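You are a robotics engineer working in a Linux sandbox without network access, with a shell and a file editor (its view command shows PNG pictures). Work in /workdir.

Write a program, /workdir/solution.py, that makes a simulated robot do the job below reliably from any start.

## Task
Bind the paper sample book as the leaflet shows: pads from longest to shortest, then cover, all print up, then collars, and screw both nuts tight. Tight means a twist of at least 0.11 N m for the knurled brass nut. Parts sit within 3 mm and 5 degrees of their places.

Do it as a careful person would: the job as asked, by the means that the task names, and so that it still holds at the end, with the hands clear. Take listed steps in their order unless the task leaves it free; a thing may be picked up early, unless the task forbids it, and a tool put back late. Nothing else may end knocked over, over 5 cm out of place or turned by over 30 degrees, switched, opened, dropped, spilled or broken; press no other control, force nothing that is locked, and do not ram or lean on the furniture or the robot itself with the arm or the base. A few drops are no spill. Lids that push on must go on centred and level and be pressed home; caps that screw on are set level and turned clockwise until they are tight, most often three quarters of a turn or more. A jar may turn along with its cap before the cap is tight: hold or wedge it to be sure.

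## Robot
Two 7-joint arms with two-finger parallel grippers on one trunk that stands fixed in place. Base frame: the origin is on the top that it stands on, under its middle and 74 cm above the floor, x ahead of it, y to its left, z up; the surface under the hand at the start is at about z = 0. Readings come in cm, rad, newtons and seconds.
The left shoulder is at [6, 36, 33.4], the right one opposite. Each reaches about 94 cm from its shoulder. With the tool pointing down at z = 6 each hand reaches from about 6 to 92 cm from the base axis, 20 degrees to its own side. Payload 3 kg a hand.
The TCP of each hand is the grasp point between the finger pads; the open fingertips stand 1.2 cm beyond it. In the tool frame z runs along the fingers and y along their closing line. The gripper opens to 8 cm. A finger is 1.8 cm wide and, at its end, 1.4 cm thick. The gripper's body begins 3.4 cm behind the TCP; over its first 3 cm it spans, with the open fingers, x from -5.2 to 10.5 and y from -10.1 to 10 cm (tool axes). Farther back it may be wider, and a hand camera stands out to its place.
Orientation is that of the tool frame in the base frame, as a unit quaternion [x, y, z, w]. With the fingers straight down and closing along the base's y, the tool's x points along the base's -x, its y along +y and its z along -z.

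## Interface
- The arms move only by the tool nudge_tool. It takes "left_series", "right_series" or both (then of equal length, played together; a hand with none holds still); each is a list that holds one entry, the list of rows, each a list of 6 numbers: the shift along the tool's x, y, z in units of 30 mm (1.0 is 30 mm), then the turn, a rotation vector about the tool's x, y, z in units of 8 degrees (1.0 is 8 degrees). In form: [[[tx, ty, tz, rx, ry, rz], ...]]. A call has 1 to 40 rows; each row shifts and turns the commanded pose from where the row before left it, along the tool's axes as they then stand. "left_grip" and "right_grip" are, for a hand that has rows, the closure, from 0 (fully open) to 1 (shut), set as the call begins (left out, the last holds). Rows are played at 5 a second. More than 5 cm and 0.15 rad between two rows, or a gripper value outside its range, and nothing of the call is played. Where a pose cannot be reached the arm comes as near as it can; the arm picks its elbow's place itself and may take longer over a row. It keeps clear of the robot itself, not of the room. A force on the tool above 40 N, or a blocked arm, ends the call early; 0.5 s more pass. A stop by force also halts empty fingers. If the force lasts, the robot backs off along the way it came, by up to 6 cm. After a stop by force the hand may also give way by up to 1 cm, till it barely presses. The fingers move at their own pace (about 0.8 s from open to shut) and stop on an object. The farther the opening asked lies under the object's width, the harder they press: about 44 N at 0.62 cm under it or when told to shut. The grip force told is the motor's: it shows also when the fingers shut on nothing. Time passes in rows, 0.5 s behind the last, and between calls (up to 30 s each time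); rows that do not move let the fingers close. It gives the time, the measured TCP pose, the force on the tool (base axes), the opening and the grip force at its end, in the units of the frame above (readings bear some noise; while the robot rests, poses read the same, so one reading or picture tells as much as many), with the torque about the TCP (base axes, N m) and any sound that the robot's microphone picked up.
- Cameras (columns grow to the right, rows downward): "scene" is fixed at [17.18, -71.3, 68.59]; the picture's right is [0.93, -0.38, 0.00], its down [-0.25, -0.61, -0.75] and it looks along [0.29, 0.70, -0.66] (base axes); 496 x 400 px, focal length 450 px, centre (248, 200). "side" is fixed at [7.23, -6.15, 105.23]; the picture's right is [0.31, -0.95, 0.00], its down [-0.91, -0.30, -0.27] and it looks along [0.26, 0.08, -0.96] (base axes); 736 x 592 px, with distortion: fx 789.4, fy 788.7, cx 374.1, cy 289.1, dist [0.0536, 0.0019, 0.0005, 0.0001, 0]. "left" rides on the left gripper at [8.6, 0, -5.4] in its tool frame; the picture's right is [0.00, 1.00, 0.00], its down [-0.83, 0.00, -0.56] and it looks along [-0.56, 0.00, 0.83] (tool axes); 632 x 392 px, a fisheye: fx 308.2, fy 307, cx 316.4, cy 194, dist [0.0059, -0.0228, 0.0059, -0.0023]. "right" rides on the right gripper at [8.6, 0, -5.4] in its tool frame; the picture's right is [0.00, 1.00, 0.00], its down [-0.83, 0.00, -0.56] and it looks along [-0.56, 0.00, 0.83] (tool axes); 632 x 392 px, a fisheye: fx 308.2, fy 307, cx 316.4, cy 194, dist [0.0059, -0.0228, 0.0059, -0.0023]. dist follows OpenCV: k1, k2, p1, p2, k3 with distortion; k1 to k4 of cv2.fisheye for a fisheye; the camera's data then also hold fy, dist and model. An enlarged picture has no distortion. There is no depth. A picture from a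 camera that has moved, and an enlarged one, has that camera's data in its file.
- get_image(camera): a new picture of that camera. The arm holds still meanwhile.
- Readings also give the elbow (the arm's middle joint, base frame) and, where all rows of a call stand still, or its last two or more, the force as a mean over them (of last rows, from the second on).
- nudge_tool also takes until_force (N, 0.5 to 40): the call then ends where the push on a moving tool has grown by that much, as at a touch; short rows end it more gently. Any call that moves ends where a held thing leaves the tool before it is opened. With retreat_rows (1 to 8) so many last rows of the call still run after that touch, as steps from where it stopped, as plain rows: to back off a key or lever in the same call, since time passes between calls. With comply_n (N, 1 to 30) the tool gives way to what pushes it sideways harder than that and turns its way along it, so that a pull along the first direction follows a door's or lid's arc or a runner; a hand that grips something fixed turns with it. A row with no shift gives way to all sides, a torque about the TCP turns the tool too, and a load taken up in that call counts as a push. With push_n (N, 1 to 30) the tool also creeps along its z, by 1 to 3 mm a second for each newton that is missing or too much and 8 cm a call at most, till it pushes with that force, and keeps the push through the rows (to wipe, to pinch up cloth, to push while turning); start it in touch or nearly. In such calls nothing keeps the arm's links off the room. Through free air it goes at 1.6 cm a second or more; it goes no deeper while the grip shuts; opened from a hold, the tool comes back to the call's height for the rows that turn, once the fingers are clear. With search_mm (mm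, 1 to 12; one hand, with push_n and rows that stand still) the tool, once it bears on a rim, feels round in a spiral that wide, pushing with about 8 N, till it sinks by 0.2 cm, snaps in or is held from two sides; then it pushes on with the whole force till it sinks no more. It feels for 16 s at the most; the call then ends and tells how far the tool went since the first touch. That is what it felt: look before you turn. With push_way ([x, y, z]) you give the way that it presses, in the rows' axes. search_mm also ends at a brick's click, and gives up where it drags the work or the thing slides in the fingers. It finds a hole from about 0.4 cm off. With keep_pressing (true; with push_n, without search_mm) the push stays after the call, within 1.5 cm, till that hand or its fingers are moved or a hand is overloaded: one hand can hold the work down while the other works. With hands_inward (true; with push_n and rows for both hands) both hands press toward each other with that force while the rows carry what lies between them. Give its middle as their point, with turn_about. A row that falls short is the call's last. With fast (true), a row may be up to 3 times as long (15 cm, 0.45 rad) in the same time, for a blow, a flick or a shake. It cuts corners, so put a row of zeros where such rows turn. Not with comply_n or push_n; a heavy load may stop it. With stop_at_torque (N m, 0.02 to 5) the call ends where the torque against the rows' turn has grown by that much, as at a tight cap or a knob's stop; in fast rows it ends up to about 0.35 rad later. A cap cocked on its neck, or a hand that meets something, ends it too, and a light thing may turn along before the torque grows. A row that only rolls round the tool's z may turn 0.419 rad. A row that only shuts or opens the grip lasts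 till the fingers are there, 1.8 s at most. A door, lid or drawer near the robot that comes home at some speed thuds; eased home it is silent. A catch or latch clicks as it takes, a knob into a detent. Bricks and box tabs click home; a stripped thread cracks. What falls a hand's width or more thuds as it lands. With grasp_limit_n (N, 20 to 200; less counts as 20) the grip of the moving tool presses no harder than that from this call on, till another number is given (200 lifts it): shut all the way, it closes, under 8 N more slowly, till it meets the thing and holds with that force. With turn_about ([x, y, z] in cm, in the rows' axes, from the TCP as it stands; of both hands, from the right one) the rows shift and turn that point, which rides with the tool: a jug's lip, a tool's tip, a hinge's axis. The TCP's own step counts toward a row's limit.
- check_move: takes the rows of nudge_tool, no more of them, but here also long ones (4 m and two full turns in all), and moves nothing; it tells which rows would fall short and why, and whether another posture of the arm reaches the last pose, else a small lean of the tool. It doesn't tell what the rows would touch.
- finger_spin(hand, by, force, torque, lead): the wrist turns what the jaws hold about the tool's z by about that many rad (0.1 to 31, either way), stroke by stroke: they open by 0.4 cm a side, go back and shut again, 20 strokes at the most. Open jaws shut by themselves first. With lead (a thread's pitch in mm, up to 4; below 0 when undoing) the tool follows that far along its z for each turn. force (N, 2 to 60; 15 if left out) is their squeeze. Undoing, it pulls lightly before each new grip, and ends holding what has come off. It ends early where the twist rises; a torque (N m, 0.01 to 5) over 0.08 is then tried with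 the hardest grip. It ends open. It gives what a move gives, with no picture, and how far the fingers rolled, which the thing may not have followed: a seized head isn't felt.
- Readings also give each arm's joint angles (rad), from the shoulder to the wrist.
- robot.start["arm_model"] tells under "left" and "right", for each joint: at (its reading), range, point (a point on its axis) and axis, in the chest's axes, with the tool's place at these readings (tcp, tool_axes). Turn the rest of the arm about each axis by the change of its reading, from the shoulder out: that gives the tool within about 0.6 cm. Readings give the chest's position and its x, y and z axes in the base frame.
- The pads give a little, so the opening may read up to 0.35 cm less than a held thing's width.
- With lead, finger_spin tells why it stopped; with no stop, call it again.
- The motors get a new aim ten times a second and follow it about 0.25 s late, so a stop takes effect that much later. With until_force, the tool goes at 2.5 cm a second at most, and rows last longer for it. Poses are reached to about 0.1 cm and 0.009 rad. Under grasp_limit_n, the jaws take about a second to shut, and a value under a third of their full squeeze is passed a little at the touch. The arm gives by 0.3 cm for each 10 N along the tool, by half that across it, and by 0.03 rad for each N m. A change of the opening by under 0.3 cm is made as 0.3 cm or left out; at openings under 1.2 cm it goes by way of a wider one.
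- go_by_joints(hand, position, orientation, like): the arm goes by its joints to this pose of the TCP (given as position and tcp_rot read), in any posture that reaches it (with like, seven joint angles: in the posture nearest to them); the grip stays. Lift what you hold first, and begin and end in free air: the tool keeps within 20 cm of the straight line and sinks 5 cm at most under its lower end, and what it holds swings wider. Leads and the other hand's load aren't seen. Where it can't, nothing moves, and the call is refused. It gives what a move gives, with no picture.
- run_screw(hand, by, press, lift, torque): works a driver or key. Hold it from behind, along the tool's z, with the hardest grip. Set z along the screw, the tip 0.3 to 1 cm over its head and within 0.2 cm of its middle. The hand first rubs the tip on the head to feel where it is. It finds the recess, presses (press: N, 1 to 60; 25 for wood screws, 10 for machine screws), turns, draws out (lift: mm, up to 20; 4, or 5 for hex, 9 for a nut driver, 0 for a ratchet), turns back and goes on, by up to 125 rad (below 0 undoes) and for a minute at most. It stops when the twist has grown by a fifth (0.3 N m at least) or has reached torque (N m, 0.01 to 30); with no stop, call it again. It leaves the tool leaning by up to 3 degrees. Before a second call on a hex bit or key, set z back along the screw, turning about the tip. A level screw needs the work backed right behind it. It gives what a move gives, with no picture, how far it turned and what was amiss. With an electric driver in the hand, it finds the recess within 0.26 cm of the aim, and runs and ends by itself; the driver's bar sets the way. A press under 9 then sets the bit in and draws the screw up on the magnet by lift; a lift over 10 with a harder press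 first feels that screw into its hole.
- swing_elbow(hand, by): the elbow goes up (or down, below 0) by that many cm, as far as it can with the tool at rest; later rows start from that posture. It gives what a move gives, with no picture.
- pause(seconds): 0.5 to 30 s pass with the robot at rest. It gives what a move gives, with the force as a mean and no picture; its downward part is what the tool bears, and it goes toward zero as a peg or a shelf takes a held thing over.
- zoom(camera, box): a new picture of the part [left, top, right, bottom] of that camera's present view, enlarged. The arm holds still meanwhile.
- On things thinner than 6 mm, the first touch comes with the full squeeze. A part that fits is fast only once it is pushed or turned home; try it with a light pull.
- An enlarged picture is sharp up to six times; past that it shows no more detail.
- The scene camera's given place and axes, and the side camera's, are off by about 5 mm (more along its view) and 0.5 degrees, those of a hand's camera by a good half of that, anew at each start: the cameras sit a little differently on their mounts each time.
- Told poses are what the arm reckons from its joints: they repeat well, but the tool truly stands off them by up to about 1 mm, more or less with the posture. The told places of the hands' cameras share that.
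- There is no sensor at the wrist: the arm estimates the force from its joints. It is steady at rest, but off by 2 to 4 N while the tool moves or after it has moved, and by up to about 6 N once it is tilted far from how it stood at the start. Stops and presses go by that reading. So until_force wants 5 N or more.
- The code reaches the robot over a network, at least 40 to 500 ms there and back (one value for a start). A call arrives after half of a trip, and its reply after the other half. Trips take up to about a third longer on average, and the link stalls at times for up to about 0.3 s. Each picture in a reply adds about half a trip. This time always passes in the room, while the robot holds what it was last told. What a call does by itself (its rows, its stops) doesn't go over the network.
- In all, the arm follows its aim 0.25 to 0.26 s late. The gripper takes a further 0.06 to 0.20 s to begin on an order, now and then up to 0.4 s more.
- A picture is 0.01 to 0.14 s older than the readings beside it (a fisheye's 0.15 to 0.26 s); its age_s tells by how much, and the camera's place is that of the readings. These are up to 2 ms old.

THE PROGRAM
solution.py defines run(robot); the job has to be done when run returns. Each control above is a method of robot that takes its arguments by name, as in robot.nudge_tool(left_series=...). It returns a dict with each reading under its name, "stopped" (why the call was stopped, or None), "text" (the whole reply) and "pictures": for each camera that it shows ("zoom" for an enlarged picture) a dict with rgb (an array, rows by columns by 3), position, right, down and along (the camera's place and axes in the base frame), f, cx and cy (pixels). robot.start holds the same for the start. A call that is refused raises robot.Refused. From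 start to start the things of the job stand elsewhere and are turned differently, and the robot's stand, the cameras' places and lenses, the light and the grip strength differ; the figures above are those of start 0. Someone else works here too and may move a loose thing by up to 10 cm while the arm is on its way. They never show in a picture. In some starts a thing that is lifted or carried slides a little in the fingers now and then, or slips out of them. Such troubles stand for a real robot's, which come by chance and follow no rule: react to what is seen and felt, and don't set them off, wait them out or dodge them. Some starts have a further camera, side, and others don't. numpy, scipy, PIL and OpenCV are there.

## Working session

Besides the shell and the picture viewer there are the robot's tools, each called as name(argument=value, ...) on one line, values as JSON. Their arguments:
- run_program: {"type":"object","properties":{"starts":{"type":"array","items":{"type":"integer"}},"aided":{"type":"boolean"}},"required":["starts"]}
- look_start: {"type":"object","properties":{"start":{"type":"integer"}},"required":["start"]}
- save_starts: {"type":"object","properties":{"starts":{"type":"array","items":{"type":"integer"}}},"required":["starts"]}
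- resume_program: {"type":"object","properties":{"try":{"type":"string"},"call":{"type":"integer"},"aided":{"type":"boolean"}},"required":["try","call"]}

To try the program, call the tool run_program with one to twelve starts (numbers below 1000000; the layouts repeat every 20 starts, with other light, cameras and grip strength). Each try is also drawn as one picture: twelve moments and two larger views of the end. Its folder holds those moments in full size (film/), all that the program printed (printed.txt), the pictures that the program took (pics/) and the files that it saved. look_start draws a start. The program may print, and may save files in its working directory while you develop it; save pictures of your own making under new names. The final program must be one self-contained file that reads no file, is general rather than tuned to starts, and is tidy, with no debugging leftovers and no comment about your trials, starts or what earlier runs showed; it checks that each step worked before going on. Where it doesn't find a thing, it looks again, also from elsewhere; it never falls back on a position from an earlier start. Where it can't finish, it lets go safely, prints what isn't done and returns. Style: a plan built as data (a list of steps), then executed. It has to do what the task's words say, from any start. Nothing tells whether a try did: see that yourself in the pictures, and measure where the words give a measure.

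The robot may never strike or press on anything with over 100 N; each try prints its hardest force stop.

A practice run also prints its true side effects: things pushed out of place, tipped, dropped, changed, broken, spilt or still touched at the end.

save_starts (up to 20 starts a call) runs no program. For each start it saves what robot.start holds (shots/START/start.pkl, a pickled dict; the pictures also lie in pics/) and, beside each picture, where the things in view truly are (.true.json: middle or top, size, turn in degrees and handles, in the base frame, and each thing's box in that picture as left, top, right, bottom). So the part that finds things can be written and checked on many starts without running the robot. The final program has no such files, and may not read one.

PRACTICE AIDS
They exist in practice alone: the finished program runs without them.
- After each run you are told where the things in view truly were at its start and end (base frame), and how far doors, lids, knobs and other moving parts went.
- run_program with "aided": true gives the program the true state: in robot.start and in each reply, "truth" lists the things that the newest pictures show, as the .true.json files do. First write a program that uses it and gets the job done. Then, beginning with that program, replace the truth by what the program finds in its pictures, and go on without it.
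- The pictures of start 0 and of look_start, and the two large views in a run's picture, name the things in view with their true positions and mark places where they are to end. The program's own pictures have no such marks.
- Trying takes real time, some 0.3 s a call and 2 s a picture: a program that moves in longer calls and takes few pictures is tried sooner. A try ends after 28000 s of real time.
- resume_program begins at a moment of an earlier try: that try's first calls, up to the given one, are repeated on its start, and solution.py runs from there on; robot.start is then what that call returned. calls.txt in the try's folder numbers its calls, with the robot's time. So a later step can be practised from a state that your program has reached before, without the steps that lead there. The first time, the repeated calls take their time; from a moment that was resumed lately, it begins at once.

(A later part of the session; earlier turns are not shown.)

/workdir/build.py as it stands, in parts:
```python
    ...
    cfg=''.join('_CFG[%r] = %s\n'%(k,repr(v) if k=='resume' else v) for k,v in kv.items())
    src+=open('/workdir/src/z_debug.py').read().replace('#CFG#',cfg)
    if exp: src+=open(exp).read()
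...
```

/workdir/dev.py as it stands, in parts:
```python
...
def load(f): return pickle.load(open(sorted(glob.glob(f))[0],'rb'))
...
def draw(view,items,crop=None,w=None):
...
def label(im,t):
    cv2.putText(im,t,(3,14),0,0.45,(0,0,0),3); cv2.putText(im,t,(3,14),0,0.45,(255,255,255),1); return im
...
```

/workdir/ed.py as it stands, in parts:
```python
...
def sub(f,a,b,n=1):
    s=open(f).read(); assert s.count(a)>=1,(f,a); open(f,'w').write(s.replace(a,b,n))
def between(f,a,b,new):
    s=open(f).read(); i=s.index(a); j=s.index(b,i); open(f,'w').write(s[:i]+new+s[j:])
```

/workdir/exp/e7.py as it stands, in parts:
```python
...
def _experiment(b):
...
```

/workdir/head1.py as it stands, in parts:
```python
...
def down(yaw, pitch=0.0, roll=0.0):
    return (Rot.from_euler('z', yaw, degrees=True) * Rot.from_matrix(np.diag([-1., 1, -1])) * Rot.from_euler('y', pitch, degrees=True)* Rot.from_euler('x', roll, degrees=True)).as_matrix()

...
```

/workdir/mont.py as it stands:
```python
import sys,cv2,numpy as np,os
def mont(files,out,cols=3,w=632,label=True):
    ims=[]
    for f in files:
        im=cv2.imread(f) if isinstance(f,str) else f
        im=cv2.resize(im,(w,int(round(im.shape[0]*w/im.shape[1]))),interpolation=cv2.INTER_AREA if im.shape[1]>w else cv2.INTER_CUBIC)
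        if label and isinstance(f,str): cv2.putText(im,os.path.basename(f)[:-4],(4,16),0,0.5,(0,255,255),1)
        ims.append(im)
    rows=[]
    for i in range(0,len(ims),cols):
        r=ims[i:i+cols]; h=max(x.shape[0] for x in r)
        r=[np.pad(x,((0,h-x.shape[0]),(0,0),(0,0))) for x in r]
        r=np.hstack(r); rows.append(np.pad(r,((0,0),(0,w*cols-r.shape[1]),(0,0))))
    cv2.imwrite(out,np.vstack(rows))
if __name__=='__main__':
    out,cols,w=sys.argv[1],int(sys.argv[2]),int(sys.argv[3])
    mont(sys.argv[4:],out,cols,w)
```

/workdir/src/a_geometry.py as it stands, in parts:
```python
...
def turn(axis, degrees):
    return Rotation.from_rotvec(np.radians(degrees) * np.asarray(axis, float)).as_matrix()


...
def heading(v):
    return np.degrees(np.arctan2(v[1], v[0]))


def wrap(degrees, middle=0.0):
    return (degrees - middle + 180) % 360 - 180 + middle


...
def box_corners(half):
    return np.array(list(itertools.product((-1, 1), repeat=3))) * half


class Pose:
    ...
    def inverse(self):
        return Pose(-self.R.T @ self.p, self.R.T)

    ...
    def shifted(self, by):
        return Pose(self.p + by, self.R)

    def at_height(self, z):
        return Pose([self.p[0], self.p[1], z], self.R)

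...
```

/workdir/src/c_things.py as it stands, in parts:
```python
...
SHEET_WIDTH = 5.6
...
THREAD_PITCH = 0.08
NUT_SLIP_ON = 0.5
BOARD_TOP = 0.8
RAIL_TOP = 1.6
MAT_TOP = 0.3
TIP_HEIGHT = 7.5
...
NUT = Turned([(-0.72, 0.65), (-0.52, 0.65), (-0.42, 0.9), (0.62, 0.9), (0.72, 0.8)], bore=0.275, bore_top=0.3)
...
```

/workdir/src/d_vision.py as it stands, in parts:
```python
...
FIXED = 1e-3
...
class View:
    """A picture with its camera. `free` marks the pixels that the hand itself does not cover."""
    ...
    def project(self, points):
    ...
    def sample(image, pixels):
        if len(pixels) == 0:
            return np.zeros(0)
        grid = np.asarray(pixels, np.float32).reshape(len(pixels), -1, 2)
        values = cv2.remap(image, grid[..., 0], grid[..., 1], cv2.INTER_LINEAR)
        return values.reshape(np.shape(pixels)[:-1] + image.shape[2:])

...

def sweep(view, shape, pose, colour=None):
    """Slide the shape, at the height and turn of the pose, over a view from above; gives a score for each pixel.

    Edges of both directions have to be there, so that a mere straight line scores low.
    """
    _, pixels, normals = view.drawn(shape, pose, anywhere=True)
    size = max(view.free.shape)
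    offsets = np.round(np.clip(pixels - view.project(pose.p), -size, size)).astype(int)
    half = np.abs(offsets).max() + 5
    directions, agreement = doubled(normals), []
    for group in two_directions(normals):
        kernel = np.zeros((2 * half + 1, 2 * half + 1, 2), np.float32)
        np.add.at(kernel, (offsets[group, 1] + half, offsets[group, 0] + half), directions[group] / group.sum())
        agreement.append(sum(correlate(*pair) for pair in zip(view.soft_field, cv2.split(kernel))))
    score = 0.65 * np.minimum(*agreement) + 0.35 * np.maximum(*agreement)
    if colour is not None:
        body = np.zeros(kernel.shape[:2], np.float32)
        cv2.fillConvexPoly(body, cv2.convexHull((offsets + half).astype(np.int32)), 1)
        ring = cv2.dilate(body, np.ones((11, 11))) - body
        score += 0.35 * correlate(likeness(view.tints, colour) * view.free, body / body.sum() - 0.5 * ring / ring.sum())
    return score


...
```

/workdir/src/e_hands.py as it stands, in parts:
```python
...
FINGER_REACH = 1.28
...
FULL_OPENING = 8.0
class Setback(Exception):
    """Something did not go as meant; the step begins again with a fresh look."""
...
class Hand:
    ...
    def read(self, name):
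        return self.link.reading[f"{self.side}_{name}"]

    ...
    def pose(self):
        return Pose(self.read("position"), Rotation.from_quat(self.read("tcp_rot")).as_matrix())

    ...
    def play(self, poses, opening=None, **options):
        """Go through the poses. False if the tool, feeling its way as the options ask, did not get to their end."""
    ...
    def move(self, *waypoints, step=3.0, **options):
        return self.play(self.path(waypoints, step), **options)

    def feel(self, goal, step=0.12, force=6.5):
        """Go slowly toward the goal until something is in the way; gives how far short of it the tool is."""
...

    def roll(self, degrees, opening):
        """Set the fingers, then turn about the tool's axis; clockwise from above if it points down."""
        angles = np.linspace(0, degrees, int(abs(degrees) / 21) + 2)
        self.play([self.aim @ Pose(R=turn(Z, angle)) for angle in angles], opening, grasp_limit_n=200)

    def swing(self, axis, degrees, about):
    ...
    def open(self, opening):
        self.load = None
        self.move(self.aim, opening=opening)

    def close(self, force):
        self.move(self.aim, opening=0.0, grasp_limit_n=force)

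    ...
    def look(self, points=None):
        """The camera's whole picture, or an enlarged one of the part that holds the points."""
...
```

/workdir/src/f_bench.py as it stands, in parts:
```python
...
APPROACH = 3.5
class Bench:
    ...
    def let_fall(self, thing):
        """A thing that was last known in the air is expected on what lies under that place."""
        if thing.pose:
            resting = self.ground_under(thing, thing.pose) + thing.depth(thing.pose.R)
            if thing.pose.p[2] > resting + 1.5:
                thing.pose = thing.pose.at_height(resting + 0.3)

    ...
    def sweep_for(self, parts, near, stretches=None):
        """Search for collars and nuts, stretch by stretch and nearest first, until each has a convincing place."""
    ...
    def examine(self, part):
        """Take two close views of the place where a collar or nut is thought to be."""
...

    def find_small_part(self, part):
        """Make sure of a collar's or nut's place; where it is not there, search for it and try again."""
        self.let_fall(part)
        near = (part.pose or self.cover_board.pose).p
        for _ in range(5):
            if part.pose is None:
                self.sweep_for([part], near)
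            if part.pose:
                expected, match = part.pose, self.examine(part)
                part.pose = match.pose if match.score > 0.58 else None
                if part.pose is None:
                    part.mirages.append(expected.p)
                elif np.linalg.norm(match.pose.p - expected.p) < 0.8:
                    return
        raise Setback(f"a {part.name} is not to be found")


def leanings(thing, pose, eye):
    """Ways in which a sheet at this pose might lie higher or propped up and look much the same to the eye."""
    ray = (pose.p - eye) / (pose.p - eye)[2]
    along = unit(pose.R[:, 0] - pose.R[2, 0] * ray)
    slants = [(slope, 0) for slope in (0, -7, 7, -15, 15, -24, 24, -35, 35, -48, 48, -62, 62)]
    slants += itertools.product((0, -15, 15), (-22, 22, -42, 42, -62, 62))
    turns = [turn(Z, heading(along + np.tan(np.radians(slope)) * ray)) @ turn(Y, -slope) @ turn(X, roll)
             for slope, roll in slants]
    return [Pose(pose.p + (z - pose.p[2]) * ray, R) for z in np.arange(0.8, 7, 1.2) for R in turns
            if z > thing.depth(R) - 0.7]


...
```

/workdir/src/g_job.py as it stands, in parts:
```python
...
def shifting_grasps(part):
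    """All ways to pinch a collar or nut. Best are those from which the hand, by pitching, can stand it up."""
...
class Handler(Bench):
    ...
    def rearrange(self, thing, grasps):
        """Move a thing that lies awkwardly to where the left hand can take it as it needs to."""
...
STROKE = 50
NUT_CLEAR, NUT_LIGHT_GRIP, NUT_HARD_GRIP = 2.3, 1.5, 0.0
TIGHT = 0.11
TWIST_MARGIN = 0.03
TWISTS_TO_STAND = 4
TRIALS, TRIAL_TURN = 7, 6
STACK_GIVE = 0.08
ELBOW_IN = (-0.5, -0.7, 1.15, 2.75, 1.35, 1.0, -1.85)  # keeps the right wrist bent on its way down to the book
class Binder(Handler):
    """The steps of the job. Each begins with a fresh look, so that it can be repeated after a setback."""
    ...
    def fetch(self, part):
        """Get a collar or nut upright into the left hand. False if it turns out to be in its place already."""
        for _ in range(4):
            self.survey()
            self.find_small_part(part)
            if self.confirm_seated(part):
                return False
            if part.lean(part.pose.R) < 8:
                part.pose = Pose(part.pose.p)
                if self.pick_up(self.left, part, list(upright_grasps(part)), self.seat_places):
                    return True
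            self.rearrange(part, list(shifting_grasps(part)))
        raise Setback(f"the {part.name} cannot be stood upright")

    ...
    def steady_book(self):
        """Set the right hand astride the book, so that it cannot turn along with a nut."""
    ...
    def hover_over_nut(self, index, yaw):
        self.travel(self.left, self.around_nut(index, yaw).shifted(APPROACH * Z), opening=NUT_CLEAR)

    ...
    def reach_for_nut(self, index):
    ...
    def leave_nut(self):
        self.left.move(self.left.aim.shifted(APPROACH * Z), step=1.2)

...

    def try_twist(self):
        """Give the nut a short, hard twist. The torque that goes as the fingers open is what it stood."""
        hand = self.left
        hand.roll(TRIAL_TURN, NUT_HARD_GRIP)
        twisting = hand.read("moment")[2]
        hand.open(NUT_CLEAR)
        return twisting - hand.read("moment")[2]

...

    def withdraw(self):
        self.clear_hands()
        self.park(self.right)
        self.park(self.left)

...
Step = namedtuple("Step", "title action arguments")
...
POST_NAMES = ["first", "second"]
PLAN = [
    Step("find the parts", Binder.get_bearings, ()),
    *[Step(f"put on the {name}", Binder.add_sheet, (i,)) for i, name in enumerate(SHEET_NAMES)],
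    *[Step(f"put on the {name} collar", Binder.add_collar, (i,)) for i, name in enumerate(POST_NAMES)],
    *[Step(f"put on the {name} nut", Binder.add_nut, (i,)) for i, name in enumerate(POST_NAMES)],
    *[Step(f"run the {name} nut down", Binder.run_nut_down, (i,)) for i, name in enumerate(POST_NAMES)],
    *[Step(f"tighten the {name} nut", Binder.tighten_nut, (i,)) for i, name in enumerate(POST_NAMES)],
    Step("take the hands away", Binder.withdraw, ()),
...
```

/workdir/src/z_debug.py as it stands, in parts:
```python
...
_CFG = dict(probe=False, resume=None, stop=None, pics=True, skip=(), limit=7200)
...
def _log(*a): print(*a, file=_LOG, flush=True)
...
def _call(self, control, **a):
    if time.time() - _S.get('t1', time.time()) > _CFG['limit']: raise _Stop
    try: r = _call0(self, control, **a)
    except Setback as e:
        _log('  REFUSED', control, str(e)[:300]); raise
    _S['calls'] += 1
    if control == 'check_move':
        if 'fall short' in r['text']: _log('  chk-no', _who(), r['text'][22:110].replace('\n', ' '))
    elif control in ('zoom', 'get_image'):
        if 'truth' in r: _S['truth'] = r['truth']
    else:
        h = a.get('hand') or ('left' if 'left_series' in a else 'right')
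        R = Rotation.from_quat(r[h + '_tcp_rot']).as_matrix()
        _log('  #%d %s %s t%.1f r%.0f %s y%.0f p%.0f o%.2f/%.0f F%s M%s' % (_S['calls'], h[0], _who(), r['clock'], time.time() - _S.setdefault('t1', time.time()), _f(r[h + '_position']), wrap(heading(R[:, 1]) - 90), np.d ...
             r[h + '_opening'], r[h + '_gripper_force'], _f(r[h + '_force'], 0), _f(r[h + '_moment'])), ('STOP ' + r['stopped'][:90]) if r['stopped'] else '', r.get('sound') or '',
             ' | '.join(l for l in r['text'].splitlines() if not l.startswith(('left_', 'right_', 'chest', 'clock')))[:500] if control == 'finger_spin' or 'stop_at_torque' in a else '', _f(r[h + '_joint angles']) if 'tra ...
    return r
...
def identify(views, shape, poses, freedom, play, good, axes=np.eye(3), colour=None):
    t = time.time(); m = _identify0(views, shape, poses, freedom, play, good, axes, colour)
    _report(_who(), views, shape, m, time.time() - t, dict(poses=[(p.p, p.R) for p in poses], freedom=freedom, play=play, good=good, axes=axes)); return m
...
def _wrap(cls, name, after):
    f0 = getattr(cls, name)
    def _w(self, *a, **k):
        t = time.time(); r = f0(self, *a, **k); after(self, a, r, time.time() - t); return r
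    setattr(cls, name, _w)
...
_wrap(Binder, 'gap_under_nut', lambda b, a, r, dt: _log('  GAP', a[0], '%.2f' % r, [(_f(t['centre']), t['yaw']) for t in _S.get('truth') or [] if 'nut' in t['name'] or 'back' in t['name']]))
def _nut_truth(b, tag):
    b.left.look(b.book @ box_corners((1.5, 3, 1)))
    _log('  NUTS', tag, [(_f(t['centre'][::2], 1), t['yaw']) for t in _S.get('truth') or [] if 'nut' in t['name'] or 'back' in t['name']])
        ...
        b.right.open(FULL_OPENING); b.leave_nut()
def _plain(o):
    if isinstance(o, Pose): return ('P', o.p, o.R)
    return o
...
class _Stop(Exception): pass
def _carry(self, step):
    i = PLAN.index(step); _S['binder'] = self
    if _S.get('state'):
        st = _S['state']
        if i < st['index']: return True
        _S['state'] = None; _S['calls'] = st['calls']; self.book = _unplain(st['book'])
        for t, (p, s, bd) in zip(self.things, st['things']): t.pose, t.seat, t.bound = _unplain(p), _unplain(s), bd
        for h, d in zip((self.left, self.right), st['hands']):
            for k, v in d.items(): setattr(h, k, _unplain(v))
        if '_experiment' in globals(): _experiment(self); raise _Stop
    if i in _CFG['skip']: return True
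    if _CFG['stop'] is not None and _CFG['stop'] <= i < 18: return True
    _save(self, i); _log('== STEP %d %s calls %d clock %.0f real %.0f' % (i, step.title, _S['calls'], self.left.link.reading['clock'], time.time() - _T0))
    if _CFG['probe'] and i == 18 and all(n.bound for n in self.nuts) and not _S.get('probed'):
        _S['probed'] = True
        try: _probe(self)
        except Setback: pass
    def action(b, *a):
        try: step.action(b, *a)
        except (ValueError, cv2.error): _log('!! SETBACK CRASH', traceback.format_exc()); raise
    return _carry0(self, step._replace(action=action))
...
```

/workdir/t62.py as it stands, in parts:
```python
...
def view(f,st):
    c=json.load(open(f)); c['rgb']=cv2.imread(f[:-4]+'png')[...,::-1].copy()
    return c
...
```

```bash
cd /workdir; cat > t80.py <<'EOF'
from dev import *
V=pickle.load(open('runs/054_start211/views.pkl','rb'))
def mk(d):
    v=View(cv2.imdecode(d['rgb'],1),Pose(d['p'],d['R']),d['focal'],d['centre'],d['dist']); v.free=cv2.imdecode(d['free'],0); return v
rows=[];ims=[]
for k,d in enumerate(V):
    if d['tag']!='stroke': continue
    v=mk(d)
    m=identify([v],NUT,[Pose(d['nut'])],(0.3,0.3,0.1,FIXED,FIXED,FIXED),play=0.6,good=0.6)
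    facing=heading(v.camera.p-m.pose.p)
    a=np.radians(facing+np.arange(-60,60,0.5))[None]; z=np.linspace(-0.5,0.7,25)[:,None]
    pts=m.pose.p+np.dstack([0.875*np.cos(a)+0*z,0.875*np.sin(a)+0*z,z+0*a])
    im=v.sample(v.rgb,v.project(pts))
    rows.append(label(np.hstack([cv2.resize(im[...,::-1],None,fx=3,fy=1.6),np.zeros((40,260,3),np.uint8)]),' '*95+'%d n%d y%.0f s%.2f f%.1f'%(k,d['i'],d['yaw'],m.score,facing)))
    print(k,d['i'],d['yaw'],d['yaw']%18,m.pose.p,round(m.score,2),round(facing,1), Pose(*d['tool']).inverse@m.pose.p)
    if len(ims)<4: ims.append(draw(v,[(NUT,m.pose)],crop=1.5,w=245))
cv2.imwrite('/tmp/a.png',np.vstack(rows+[np.hstack(ims)]))
EOF
python3 t80.py
```

```text
0 0 -154.0 8.0 [27.912  6.007  7.318] 0.77 -131.0 [0.092 0.068 0.961]
1 0 -178.0 2.0 [27.969  5.983  7.327] 0.79 -130.4 [0.105 0.03  0.982]
2 0 -178.0 2.0 [27.981  5.972  7.327] 0.79 -130.8 [ 0.095 -0.015  0.972]
3 1 -37.0 17.0 [31.596  5.828  7.307] 0.87 -132.1 [ 0.047 -0.03   0.923]
4 1 -120.0 6.0 [31.595  5.834  7.304] 0.86 -132.1 [ 0.035 -0.059  0.916]
5 1 -125.0 1.0 [31.604  5.857  7.296] 0.85 -132.0 [-0.012 -0.044  0.895]
6 1 -127.0 17.0 [31.696  5.724  7.301] 0.84 -132.3 [ 0.044 -0.145  0.949]
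7 0 -178.0 2.0 [28.076  5.837  7.322] 0.79 -131.8 [0.12  0.023 0.878]
8 0 157.0 13.0 [28.095  5.866  7.307] 0.78 -131.2 [0.078 0.05  0.893]
9 0 156.0 12.0 [28.135  5.828  7.322] 0.81 -131.8 [ 0.095 -0.005  0.918]
10 1 -127.0 17.0 [31.717  5.706  7.284] 0.85 -132.2 [ 0.132 -0.014  0.986]
11 1 -134.0 10.0 [31.773  5.692  7.298] 0.85 -132.1 [ 0.142 -0.021  0.922]
12 1 -136.0 8.0 [31.759  5.695  7.317] 0.85 -132.1 [ 0.092 -0.026  0.963]
25 1 -137.0 7.0 [31.763  5.758  7.304] 0.84 -132.3 [ 0.067 -0.023  0.965]
26 1 -138.0 6.0 [31.756  5.773  7.313] 0.83 -132.1 [0.095 0.017 0.937]
27 1 128.0 2.0 [31.82   5.706  7.294] 0.84 -133.0 [-0.046 -0.038  0.836]
40 1 128.0 2.0 [31.874  6.242  7.316] 0.85 -131.9 [-0.004 -0.014  0.904]
41 0 156.0 12.0 [28.242  6.394  7.312] 0.81 -131.9 [0.104 0.076 0.848]
42 0 116.0 8.0 [28.296  6.388  7.306] 0.79 -132.2 [ 0.095 -0.002  0.864]
43 0 109.0 1.0 [28.338  6.394  7.303] 0.79 -132.4 [ 0.101 -0.033  0.867]
56 0 109.0 1.0 [28.306  6.407  7.306] 0.81 -132.5 [ 0.104 -0.008  0.834]
```

View /tmp/a.png

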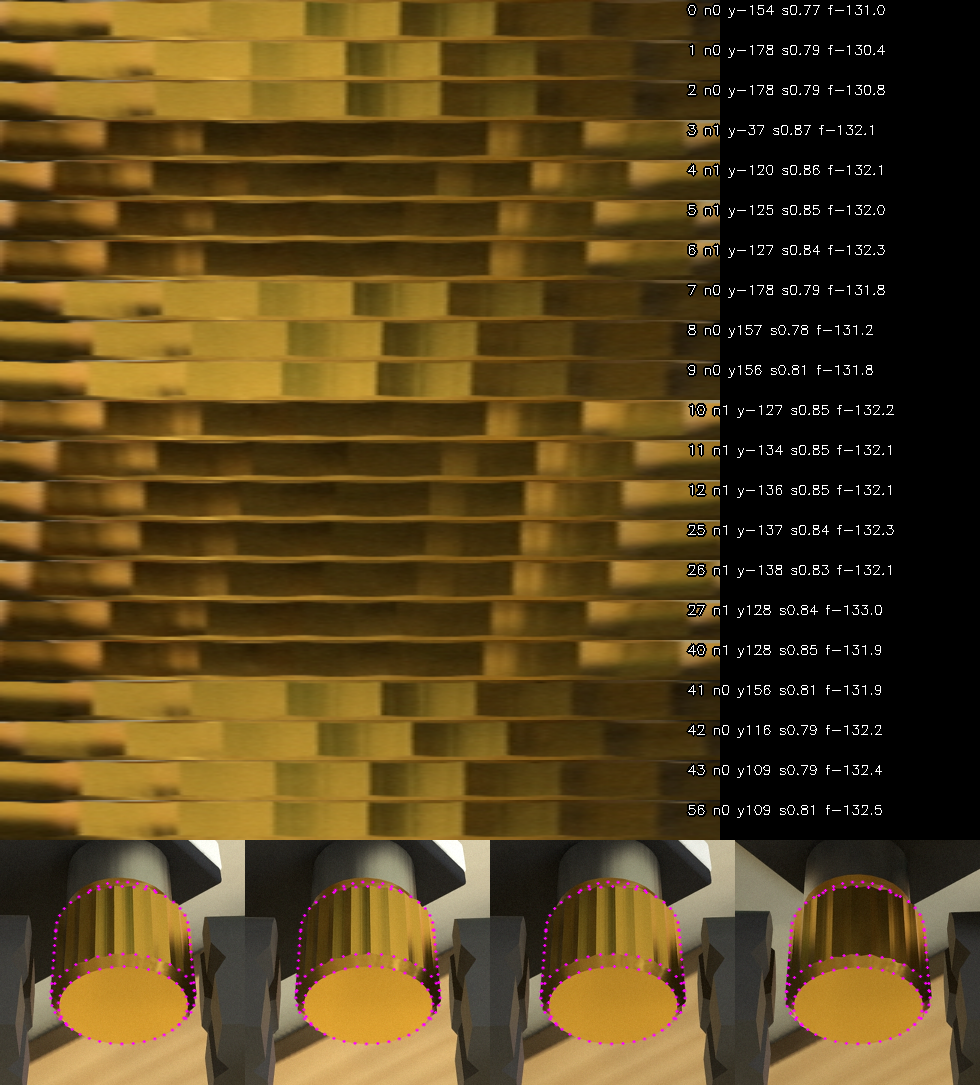

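```bash
cd /workdir; cat > t81.py <<'EOF'
from dev import *
import json
V=pickle.load(open('runs/054_start211/views.pkl','rb'))
def mk(d):
    v=View(cv2.imdecode(d['rgb'],1),Pose(d['p'],d['R']),d['focal'],d['centre'],d['dist']); v.free=cv2.imdecode(d['free'],0); return v
def ph(view,middle,r,span,N=24,power=1):
    angles=heading(view.camera.p-middle)+np.arange(-span,span,0.5)
    rim=middle+r*np.array([turn(Z,a)[:,0] for a in angles])
    side=rim+np.linspace(-0.3,0.5,17)[:,None,None]*Z
    prof=np.log(view.sample(view.rgb,view.project(side)).mean(axis=(0,2))+20)
    e=np.abs(np.gradient(prof))**power
    w=np.hanning(len(e)); c=((e-np.average(e,weights=w))*w*np.exp(1j*np.radians(N*angles))).sum()
    return np.degrees(np.angle(c))/N, abs(c)/(e*w).sum()
D=[]
for k,d in enumerate(V):
    v=mk(d); m=identify([v],NUT,[Pose(d['nut'])],(0.3,0.3,0.1,FIXED,FIXED,FIXED),play=0.6,good=0.6); D.append((d,v,m))
for r,span,power in ((0.875,50,1),(0.9,50,1),(0.9,50,2),(0.92,50,1),(0.9,40,1),(0.9,60,1),(0.9,60,2)):
    out={}
    for d,v,m in D:
        p,q=ph(v,m.pose.p,r,span,power=power); out.setdefault((d['i'],d['tag']=='stroke'),[]).append((wrap(24*(p-d['yaw']))/24,q))
    print(r,span,power,' | '.join('%s m%.1f sd%.2f q%.2f/%.2f'%(k,np.degrees(np.angle(np.exp(1j*np.radians(24*np.array(x)[:,0])).mean()))/24,np.std(wrap(24*(np.array(x)[:,0]-x[0][0]))/24),np.mean(np.array(x)[:,1]),np.min(np.array(x)[:,1])) for k,x in out.items()))
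for d,v,m in D:
    p,q=ph(v,m.pose.p,0.9,50); print(d['i'],d['tag'],d['yaw'],'%.2f %.1f q%.2f s%.2f'%(p,wrap(24*(p-d['yaw']))/24,q,m.score))
EOF
python3 t81.py
```

```text
0.875 50 1 (0, True) m0.7 sd0.30 q0.39/0.37 | (1, True) m0.6 sd0.25 q0.22/0.19 | (1, False) m-0.9 sd0.52 q0.26/0.10 | (0, False) m1.2 sd0.26 q0.40/0.39
0.9 50 1 (0, True) m0.6 sd0.29 q0.40/0.37 | (1, True) m0.1 sd0.24 q0.31/0.23 | (1, False) m-0.5 sd0.40 q0.29/0.18 | (0, False) m0.8 sd0.29 q0.44/0.41
0.9 50 2 (0, True) m0.1 sd0.28 q0.82/0.81 | (1, True) m-0.0 sd0.17 q0.73/0.68 | (1, False) m-0.4 sd0.24 q0.74/0.54 | (0, False) m0.4 sd0.30 q0.84/0.83
0.92 50 1 (0, True) m0.4 sd0.26 q0.40/0.38 | (1, True) m-0.1 sd0.17 q0.36/0.30 | (1, False) m-0.2 sd0.30 q0.32/0.24 | (0, False) m0.6 sd0.34 q0.45/0.42
0.9 40 1 (0, True) m0.6 sd0.30 q0.40/0.38 | (1, True) m0.3 sd0.30 q0.31/0.21 | (1, False) m-0.6 sd0.40 q0.30/0.20 | (0, False) m0.9 sd0.29 q0.43/0.41
0.9 60 1 (0, True) m0.6 sd0.29 q0.40/0.37 | (1, True) m-0.0 sd0.23 q0.30/0.24 | (1, False) m-0.4 sd0.40 q0.28/0.17 | (0, False) m0.7 sd0.29 q0.44/0.42
0.9 60 2 (0, True) m0.1 sd0.28 q0.82/0.81 | (1, True) m-0.1 sd0.18 q0.71/0.66 | (1, False) m-0.4 sd0.24 q0.72/0.50 | (0, False) m0.4 sd0.30 q0.84/0.82
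0 stroke -154.0 -4.03 -0.0 q0.41 s0.77
0 stroke -178.0 2.93 0.9 q0.42 s0.79
0 stroke -178.0 2.52 0.5 q0.42 s0.79
1 stroke -37.0 -6.82 0.2 q0.39 s0.87
1 stroke -120.0 0.71 0.7 q0.23 s0.86
1 stroke -125.0 -5.01 -0.0 q0.31 s0.85
1 stroke -127.0 -6.84 0.2 q0.30 s0.84
0 stroke -178.0 2.66 0.7 q0.41 s0.79
0 stroke 157.0 -7.29 0.7 q0.40 s0.78
0 stroke 156.0 6.35 0.3 q0.39 s0.81
1 stroke -127.0 -7.14 -0.1 q0.31 s0.85
1 stroke -134.0 0.94 -0.1 q0.30 s0.85
1 stroke -136.0 -0.58 0.4 q0.33 s0.85
1 hold0 -137.0 -2.01 -0.0 q0.26 s0.78
1 hold1 -137.0 -2.11 -0.1 q0.27 s0.79
1 hold0 -137.0 -1.85 0.1 q0.27 s0.79
1 hold1 -137.0 -2.17 -0.2 q0.29 s0.83
1 hold0 -137.0 -2.15 -0.2 q0.32 s0.80
1 hold1 -137.0 -2.21 -0.2 q0.28 s0.79
1 hold0 -137.0 -2.46 -0.5 q0.37 s0.81
1 hold1 -137.0 -2.49 -0.5 q0.33 s0.78
1 hold0 -137.0 -2.27 -0.3 q0.34 s0.82
1 hold1 -137.0 -2.32 -0.3 q0.33 s0.83
1 hold0 -137.0 -2.41 -0.4 q0.32 s0.79
1 hold1 -137.0 -2.27 -0.3 q0.34 s0.79
1 stroke -137.0 -1.70 0.3 q0.33 s0.84
1 stroke -138.0 -2.97 0.0 q0.31 s0.83
1 stroke 128.0 -6.99 0.0 q0.28 s0.84
1 hold0 129.0 -6.07 -0.1 q0.19 s0.77
1 hold1 129.0 -6.07 -0.1 q0.18 s0.80
1 hold0 129.0 -6.88 -0.9 q0.29 s0.82
1 hold1 129.0 -7.14 -1.1 q0.27 s0.81
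1 hold0 129.0 -7.35 -1.4 q0.27 s0.77
1 hold1 129.0 -6.82 -0.8 q0.25 s0.80
1 hold0 129.0 -7.07 -1.1 q0.31 s0.80
1 hold1 129.0 -6.82 -0.8 q0.29 s0.79
1 hold0 128.0 -7.48 -0.5 q0.34 s0.76
1 hold1 128.0 6.93 -1.1 q0.34 s0.77
1 hold0 128.0 7.48 -0.5 q0.28 s0.79
1 hold1 128.0 -7.37 -0.4 q0.29 s0.79
1 stroke 128.0 -7.09 -0.1 q0.30 s0.85
0 stroke 156.0 7.01 1.0 q0.39 s0.81
0 stroke 116.0 -3.37 0.6 q0.41 s0.79
0 stroke 109.0 4.75 0.7 q0.40 s0.79
0 hold0 109.0 4.95 1.0 q0.42 s0.75
0 hold1 110.0 5.48 0.5 q0.41 s0.76
0 hold0 109.0 5.19 1.2 q0.42 s0.74
0 hold1 109.0 5.51 1.5 q0.43 s0.75
0 hold0 109.0 4.67 0.7 q0.43 s0.74
0 hold1 109.0 4.61 0.6 q0.43 s0.73
0 hold0 109.0 4.96 1.0 q0.44 s0.74
0 hold1 109.0 5.05 1.1 q0.45 s0.73
0 hold0 109.0 4.61 0.6 q0.45 s0.76
0 hold1 109.0 4.70 0.7 q0.43 s0.77
0 hold0 109.0 4.61 0.6 q0.46 s0.76
0 hold1 109.0 4.67 0.7 q0.45 s0.76
0 stroke 109.0 4.30 0.3 q0.37 s0.81
```

```bash
cd /workdir; cp -r src src_bak054; cat ed.py; python3 - <<'EOF'
from ed import *
c='/workdir/src/c_things.py'
sub(c,"NUT_SLIP_ON = 0.5\n","NUT_SLIP_ON = 0.5\nRIDGES = 24\n")
sub(d,'''def sweep(view, shape, pose, colour=None):''','''def ridge_angle(view, middle):
    """The heading of a ridge on the knurl of an upright nut; any other ridge would do as well."""
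    angles = np.radians(heading(view.camera.p - middle) + np.arange(-50, 50, 0.5))
    rim = middle + NUT.half[0] * np.column_stack([np.cos(angles), np.sin(angles), 0 * angles])
    side = view.sample(view.rgb, view.project(rim + np.linspace(-0.3, 0.5, 17)[:, None, None] * Z))
    edges = np.gradient(np.log(side.mean(axis=(0, 2)) + 20)) ** 2 * np.hanning(len(angles))
    return np.degrees(np.angle(edges @ np.exp(1j * RIDGES * angles))) / RIDGES


def sweep(view, shape, pose, colour=None):''')
sub(e,'''    def roll(self, degrees, opening):
        """Set the fingers, then turn about the tool's axis; clockwise from above if it points down."""
        angles = np.linspace(0, degrees, int(abs(degrees) / 21) + 2)
        self.play([self.aim @ Pose(R=turn(Z, angle)) for angle in angles], opening, grasp_limit_n=200)
''','''    def screw(self, way, opening, force=200):
        """Set the fingers, then go through (depth, angle) pairs along and about the tool's axis."""
        self.play([self.aim @ Pose(depth * Z, turn(Z, angle)) for depth, angle in way], opening, grasp_limit_n=force)

    def roll(self, degrees, opening, force=200):
        """Set the fingers, then turn about the tool's axis; clockwise from above if it points down."""
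        self.screw([(0, angle) for angle in np.linspace(0, degrees, int(abs(degrees) / 21) + 2)], opening, force)
''')
between(f,'    def find_small_part(self, part):','\n\ndef leanings','''    def confirm_place(self, part):
        """Bring a collar's or nut's place up to date, or forget it; whether it lay where it was expected."""
        expected, match = part.pose, self.examine(part)
        if match.score <= 0.58:
            part.pose = None
            part.mirages.append(expected.p)
            return False
        part.pose = match.pose
        return np.linalg.norm(match.pose.p - expected.p) < 0.8

    def find_small_part(self, part):
        """Make sure of a collar's or nut's place; where it is not there, search for it and try again."""
        self.let_fall(part)
        near = (part.pose or self.cover_board.pose).p
        for _ in range(5):
            if part.pose is None:
                self.sweep_for([part], near)
            if part.pose and self.confirm_place(part):
                return
        raise Setback(f"a {part.name} is not to be found")

    def neighbours(self, part):
        """The other loose collars and nuts that are thought to lie close to this one."""
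        return [other for other in self.collars + self.nuts if other is not part and other.pose and not other.bound
                and np.linalg.norm(other.pose.p - part.pose.p) < 5]
''')
sub(g,'''            self.rearrange(part, list(shifting_grasps(part)))
''','''            if all([self.confirm_place(other) for other in self.neighbours(part)]):
                self.rearrange(part, list(shifting_grasps(part)))
''')
sub(g,'''NUT_CLEAR, NUT_LIGHT_GRIP, NUT_HARD_GRIP = 2.3, 1.5, 0.0
TIGHT = 0.11
TWIST_MARGIN = 0.03
TWISTS_TO_STAND = 4
TRIALS, TRIAL_TURN = 7, 6
''','''NUT_CLEAR, NUT_LIGHT_GRIP, SHUT = 2.3, 1.5, 0.0
NUT_GRIP_FORCE = 36
PRESS_DEPTH = 0.75  # the arm gives by this much under some 25 N
TIGHT = 0.11
TRIALS, TRIAL_TURN = 7, 6
''')
between(g,'    def try_twist(self):','    def withdraw(self):','''    def knurl_angle(self, index):
        """How the ridges stand on the nut between the fingers."""
        nut = self.nuts[index]
        view = self.left.look(nut.pose.p + box_corners((1.2, 1.2, 1)))
        match = identify([view], NUT, [nut.pose], (0.3, 0.3, 0.1, FIXED, FIXED, FIXED), play=0.6, good=0.6)
        if match.score < 0.45:
            raise Setback("the nut is not to be seen between the fingers")
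        return ridge_angle(view, match.pose.p)

    def pressed_stroke(self, degrees):
        """Turn with the fingertips pressing on the cover, which takes load and friction off the nut; then go back."""
        pressing = [(depth, 0) for depth in np.linspace(0, PRESS_DEPTH, 6)]
        turning = [(PRESS_DEPTH, angle) for angle in (*np.linspace(0, degrees, 11), degrees)]
        self.left.screw([*pressing, *turning, (0, degrees)], SHUT, NUT_GRIP_FORCE)
        returning = [(-0.15, angle) for angle in np.linspace(0, -degrees, 6)]
        self.left.screw([(0, 0), *returning, (0, -degrees)], NUT_CLEAR)

    def turn_until_still(self, index, strokes):
        """Clamp the book and turn a nut until its ridges have stood still through so many strokes in a row.

        Strokes of two lengths alternate, so that a turn by a whole number of ridges cannot pass for none.
        """
        hand = self.left
        self.steady_book()
        self.hover_over_nut(index, STROKE)
        self.right.close(20)
        if abs(self.right.opening - SHEET_WIDTH) > 0.4:
            raise Setback("the right hand has no hold of the book")
        self.reach_for_nut(index)
        cover = self.sheets[-1]
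        touching = hand.aim.at_height(cover.pose.p[2] + cover.half[2] + FINGER_REACH)
        if not 0 < hand.feel(touching.shifted(-0.6 * Z)) < 0.9:
            raise Setback("the fingertips did not land on the cover")
        angles = [self.knurl_angle(index)]
        for stroke in range(14):
            self.pressed_stroke(2 * STROKE - stroke % 2 * 180 / RIDGES)
            angles.append(self.knurl_angle(index))
            turns = wrap(RIDGES * np.diff(angles[-strokes - 1:])) / RIDGES
            if len(turns) == strokes and np.abs(turns).max() < 1:
                return
        raise Setback("the nut does not come to a stop")

    def turn_nut_home(self, index):
        self.turn_until_still(index, strokes=1)
        self.leave_nut()
        self.right.open(FULL_OPENING)

    def try_twist(self):
        """Give the nut a short, hard twist. The torque that goes as the fingers open is what it stood."""
        hand = self.left
        hand.roll(TRIAL_TURN, SHUT, NUT_GRIP_FORCE)
        twisting = hand.read("moment")[2]
        hand.open(NUT_CLEAR)
        return twisting - hand.read("moment")[2]

    def tighten_nut(self, index):
        """Turn a nut hard against its stop, then measure the twist that it stands with the fingers off the cover.

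        On the knurl the fingers bite and slip by turns, so that takes a series of short twists.
        """
        hand = self.left
        self.turn_until_still(index, strokes=2)
        hand.move(hand.aim.shifted(0.6 * Z))
        for _ in range(3):
            twist = max(self.try_twist() for _ in range(TRIALS))
            hand.roll(-TRIALS * TRIAL_TURN, NUT_CLEAR)
            if twist >= TIGHT:
                print(f"The {POST_NAMES[index]} nut turns no further and stood a twist of {twist:.2f} N m.")
                self.leave_nut()
                self.right.open(FULL_OPENING)
                return
        raise Setback("the nut does not come tight")

''')
sub(g,'''    *[Step(f"tighten the {name} nut"''','''    *[Step(f"turn the {name} nut home", Binder.turn_nut_home, (i,)) for i, name in enumerate(POST_NAMES)],
    *[Step(f"tighten the {name} nut"''')
sub(g,'''        self.left.move(self.left.aim.shifted(APPROACH * Z), step=1.2)''','''        self.left.move(self.left.aim.at_height(TIP_HEIGHT + APPROACH + 0.7), step=1.2)''')
z='/workdir/src/z_debug.py'
between(z,'def _nut_truth(b, tag):','def _plain(o):','''def _knurl(b, a, r, dt):
    i = a[0]; T = [t for t in _S.get('truth') or [] if 'nut' in t['name'] and np.linalg.norm((b.book @ b.nuts[i].seat.p - t['centre'])[:2]) < 1.5]
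    _log('  KNURL', i, '%.2f' % r, [(t['yaw'], t['centre']) for t in T], [t['yaw'] for t in _S.get('truth') or [] if 'back' in t['name']])
_wrap(Binder, 'knurl_angle', _knurl)
''')
sub(z,"_CFG['stop'] <= i < 18","_CFG['stop'] <= i < len(PLAN) - 1")
between(z,"    if _CFG['probe'] and i == 18","    def action(b, *a):","")
sub(z,"if '_experiment' in globals(): _experiment(self); raise _Stop","if '_experiment' in globals():\n            if not _experiment(self): raise _Stop")
sub(z,"h = a.get('hand') or ('left' if 'left_series' in a else 'right')","h = a.get('hand') or ('right' if 'right_series' in a else 'left')")
EOF
sed -n '/def try_twist/,/def withdraw/p' src/g_job.py | head -5; grep -n "def find_small_part" -B14 -A22 src/f_bench.py | tail -45; grep -n "_experiment" -B3 -A8 src/z_debug.py
```

```text
d,e,f,g='src/d_vision.py','src/e_hands.py','src/f_bench.py','src/g_job.py'
def sub(f,a,b,n=1):
    s=open(f).read(); assert s.count(a)>=1,(f,a); open(f,'w').write(s.replace(a,b,n))
def between(f,a,b,new):
    s=open(f).read(); i=s.index(a); j=s.index(b,i); open(f,'w').write(s[:i]+new+s[j:])
    def try_twist(self):
        """Give the nut a short, hard twist. The torque that goes as the fingers open is what it stood."""
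        hand = self.left
        hand.roll(TRIAL_TURN, SHUT, NUT_GRIP_FORCE)
        twisting = hand.read("moment")[2]
355-                matches += self.lying_at(part, views, view, start.pose)
356-        found = share_out([part], [(part.shape, match) for match in matches], self.places_taken([part]))
357-        return self.refine(part, views, [found[part].pose], play=0.3) if found else Match(part.pose, 0.0)
358-
359-    def confirm_place(self, part):
360-        """Bring a collar's or nut's place up to date, or forget it; whether it lay where it was expected."""
361-        expected, match = part.pose, self.examine(part)
362-        if match.score <= 0.58:
363-            part.pose = None
364-            part.mirages.append(expected.p)
365-            return False
366-        part.pose = match.pose
367-        return np.linalg.norm(match.pose.p - expected.p) < 0.8
368-
369:    def find_small_part(self, part):
370-        """Make sure of a collar's or nut's place; where it is not there, search for it and try again."""
371-        self.let_fall(part)
372-        near = (part.pose or self.cover_board.pose).p
373-        for _ in range(5):
374-            if part.pose is None:
375-                self.sweep_for([part], near)
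376-            if part.pose and self.confirm_place(part):
377-                return
378-        raise Setback(f"a {part.name} is not to be found")
379-
380-    def neighbours(self, part):
381-        """The other loose collars and nuts that are thought to lie close to this one."""
382-        return [other for other in self.collars + self.nuts if other is not part and other.pose and not other.bound
383-                and np.linalg.norm(other.pose.p - part.pose.p) < 5]
384-
385-
386-def leanings(thing, pose, eye):
387-    """Ways in which a sheet at this pose might lie higher or propped up and look much the same to the eye."""
388-    ray = (pose.p - eye) / (pose.p - eye)[2]
389-    along = unit(pose.R[:, 0] - pose.R[2, 0] * ray)
390-    slants = [(slope, 0) for slope in (0, -7, 7, -15, 15, -24, 24, -35, 35, -48, 48, -62, 62)]
391-    slants += itertools.product((0, -15, 15), (-22, 22, -42, 42, -62, 62))
110-        for t, (p, s, bd) in zip(self.things, st['things']): t.pose, t.seat, t.bound = _unplain(p), _unplain(s), bd
111-        for h, d in zip((self.left, self.right), st['hands']):
112-            for k, v in d.items(): setattr(h, k, _unplain(v))
113:        if '_experiment' in globals():
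114:            if not _experiment(self): raise _Stop
115-    if i in _CFG['skip']: return True
116-    if _CFG['stop'] is not None and _CFG['stop'] <= i < len(PLAN) - 1: return True
117-    _save(self, i); _log('== STEP %d %s calls %d clock %.0f real %.0f' % (i, step.title, _S['calls'], self.left.link.reading['clock'], time.time() - _T0))
118-    def action(b, *a):
119-        try: step.action(b, *a)
120-        except (ValueError, cv2.error): _log('!! SETBACK CRASH', traceback.format_exc()); raise
121-    return _carry0(self, step._replace(action=action))
122-Binder.carry_out = _carry
```

```bash
cd /workdir; ls; wc -l src/*.py; cat build.py
```

```text
books.py
build.py
dev.py
ed.py
exp
fd.py
final_v1.py
head0.py
head1.py
kin.py
lastviews.py
lg.py
lg.sh
ls.sh
mont.py
mounts.pkl
o.png
o2.png
pics
pk.py
runs
shots
sm.py
solution.py
src
src_bak036
src_bak038
src_bak041
src_bak046
src_bak048
src_bak054
st.py
start0
strip.py
t1.py
t10.py
t11.py
t2.py
t20.py
t21.py
t22.py
t23.py
t24.py
t25.py
t26.py
t27.py
t28.py
t3.py
t30.py
t31.py
t32.py
t33.py
t34.py
t35.py
t36.py
t4.py
t40.py
t41.py
t42.py
t5.py
t50.py
t51.py
t52.py
t53.py
t54.py
t55.py
t56.py
t57.py
t58.py
t59.py
t6.py
t60.py
t61.py
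t62.py
t63.py
t64.py
t65.py
t66.py
t67.py
t7.py
t70.py
t71.py
t8.py
t80.py
t81.py
t9.py
v
vu.py
   101 src/a_geometry.py
   102 src/b_shapes.py
   135 src/c_things.py
   310 src/d_vision.py
   230 src/e_hands.py
   445 src/f_bench.py
   693 src/g_job.py
   135 src/z_debug.py
  2151 total
"""build.py [final] [key=value ...] [exp=file]"""
import glob,sys
src=''.join(open(f).read() for f in sorted(glob.glob('/workdir/src/[a-y]_*.py')))
if 'final' not in sys.argv:
    kv=dict(a.split('=',1) for a in sys.argv[1:] if '=' in a); exp=kv.pop('exp',None)
    cfg=''.join('_CFG[%r] = %s\n'%(k,repr(v) if k=='resume' else v) for k,v in kv.items())
    src+=open('/workdir/src/z_debug.py').read().replace('#CFG#',cfg)
    if exp: src+=open(exp).read()
compile(src,'solution.py','exec'); open('/workdir/solution.py','w').write(src); print(len(src.splitlines()),'lines')
```

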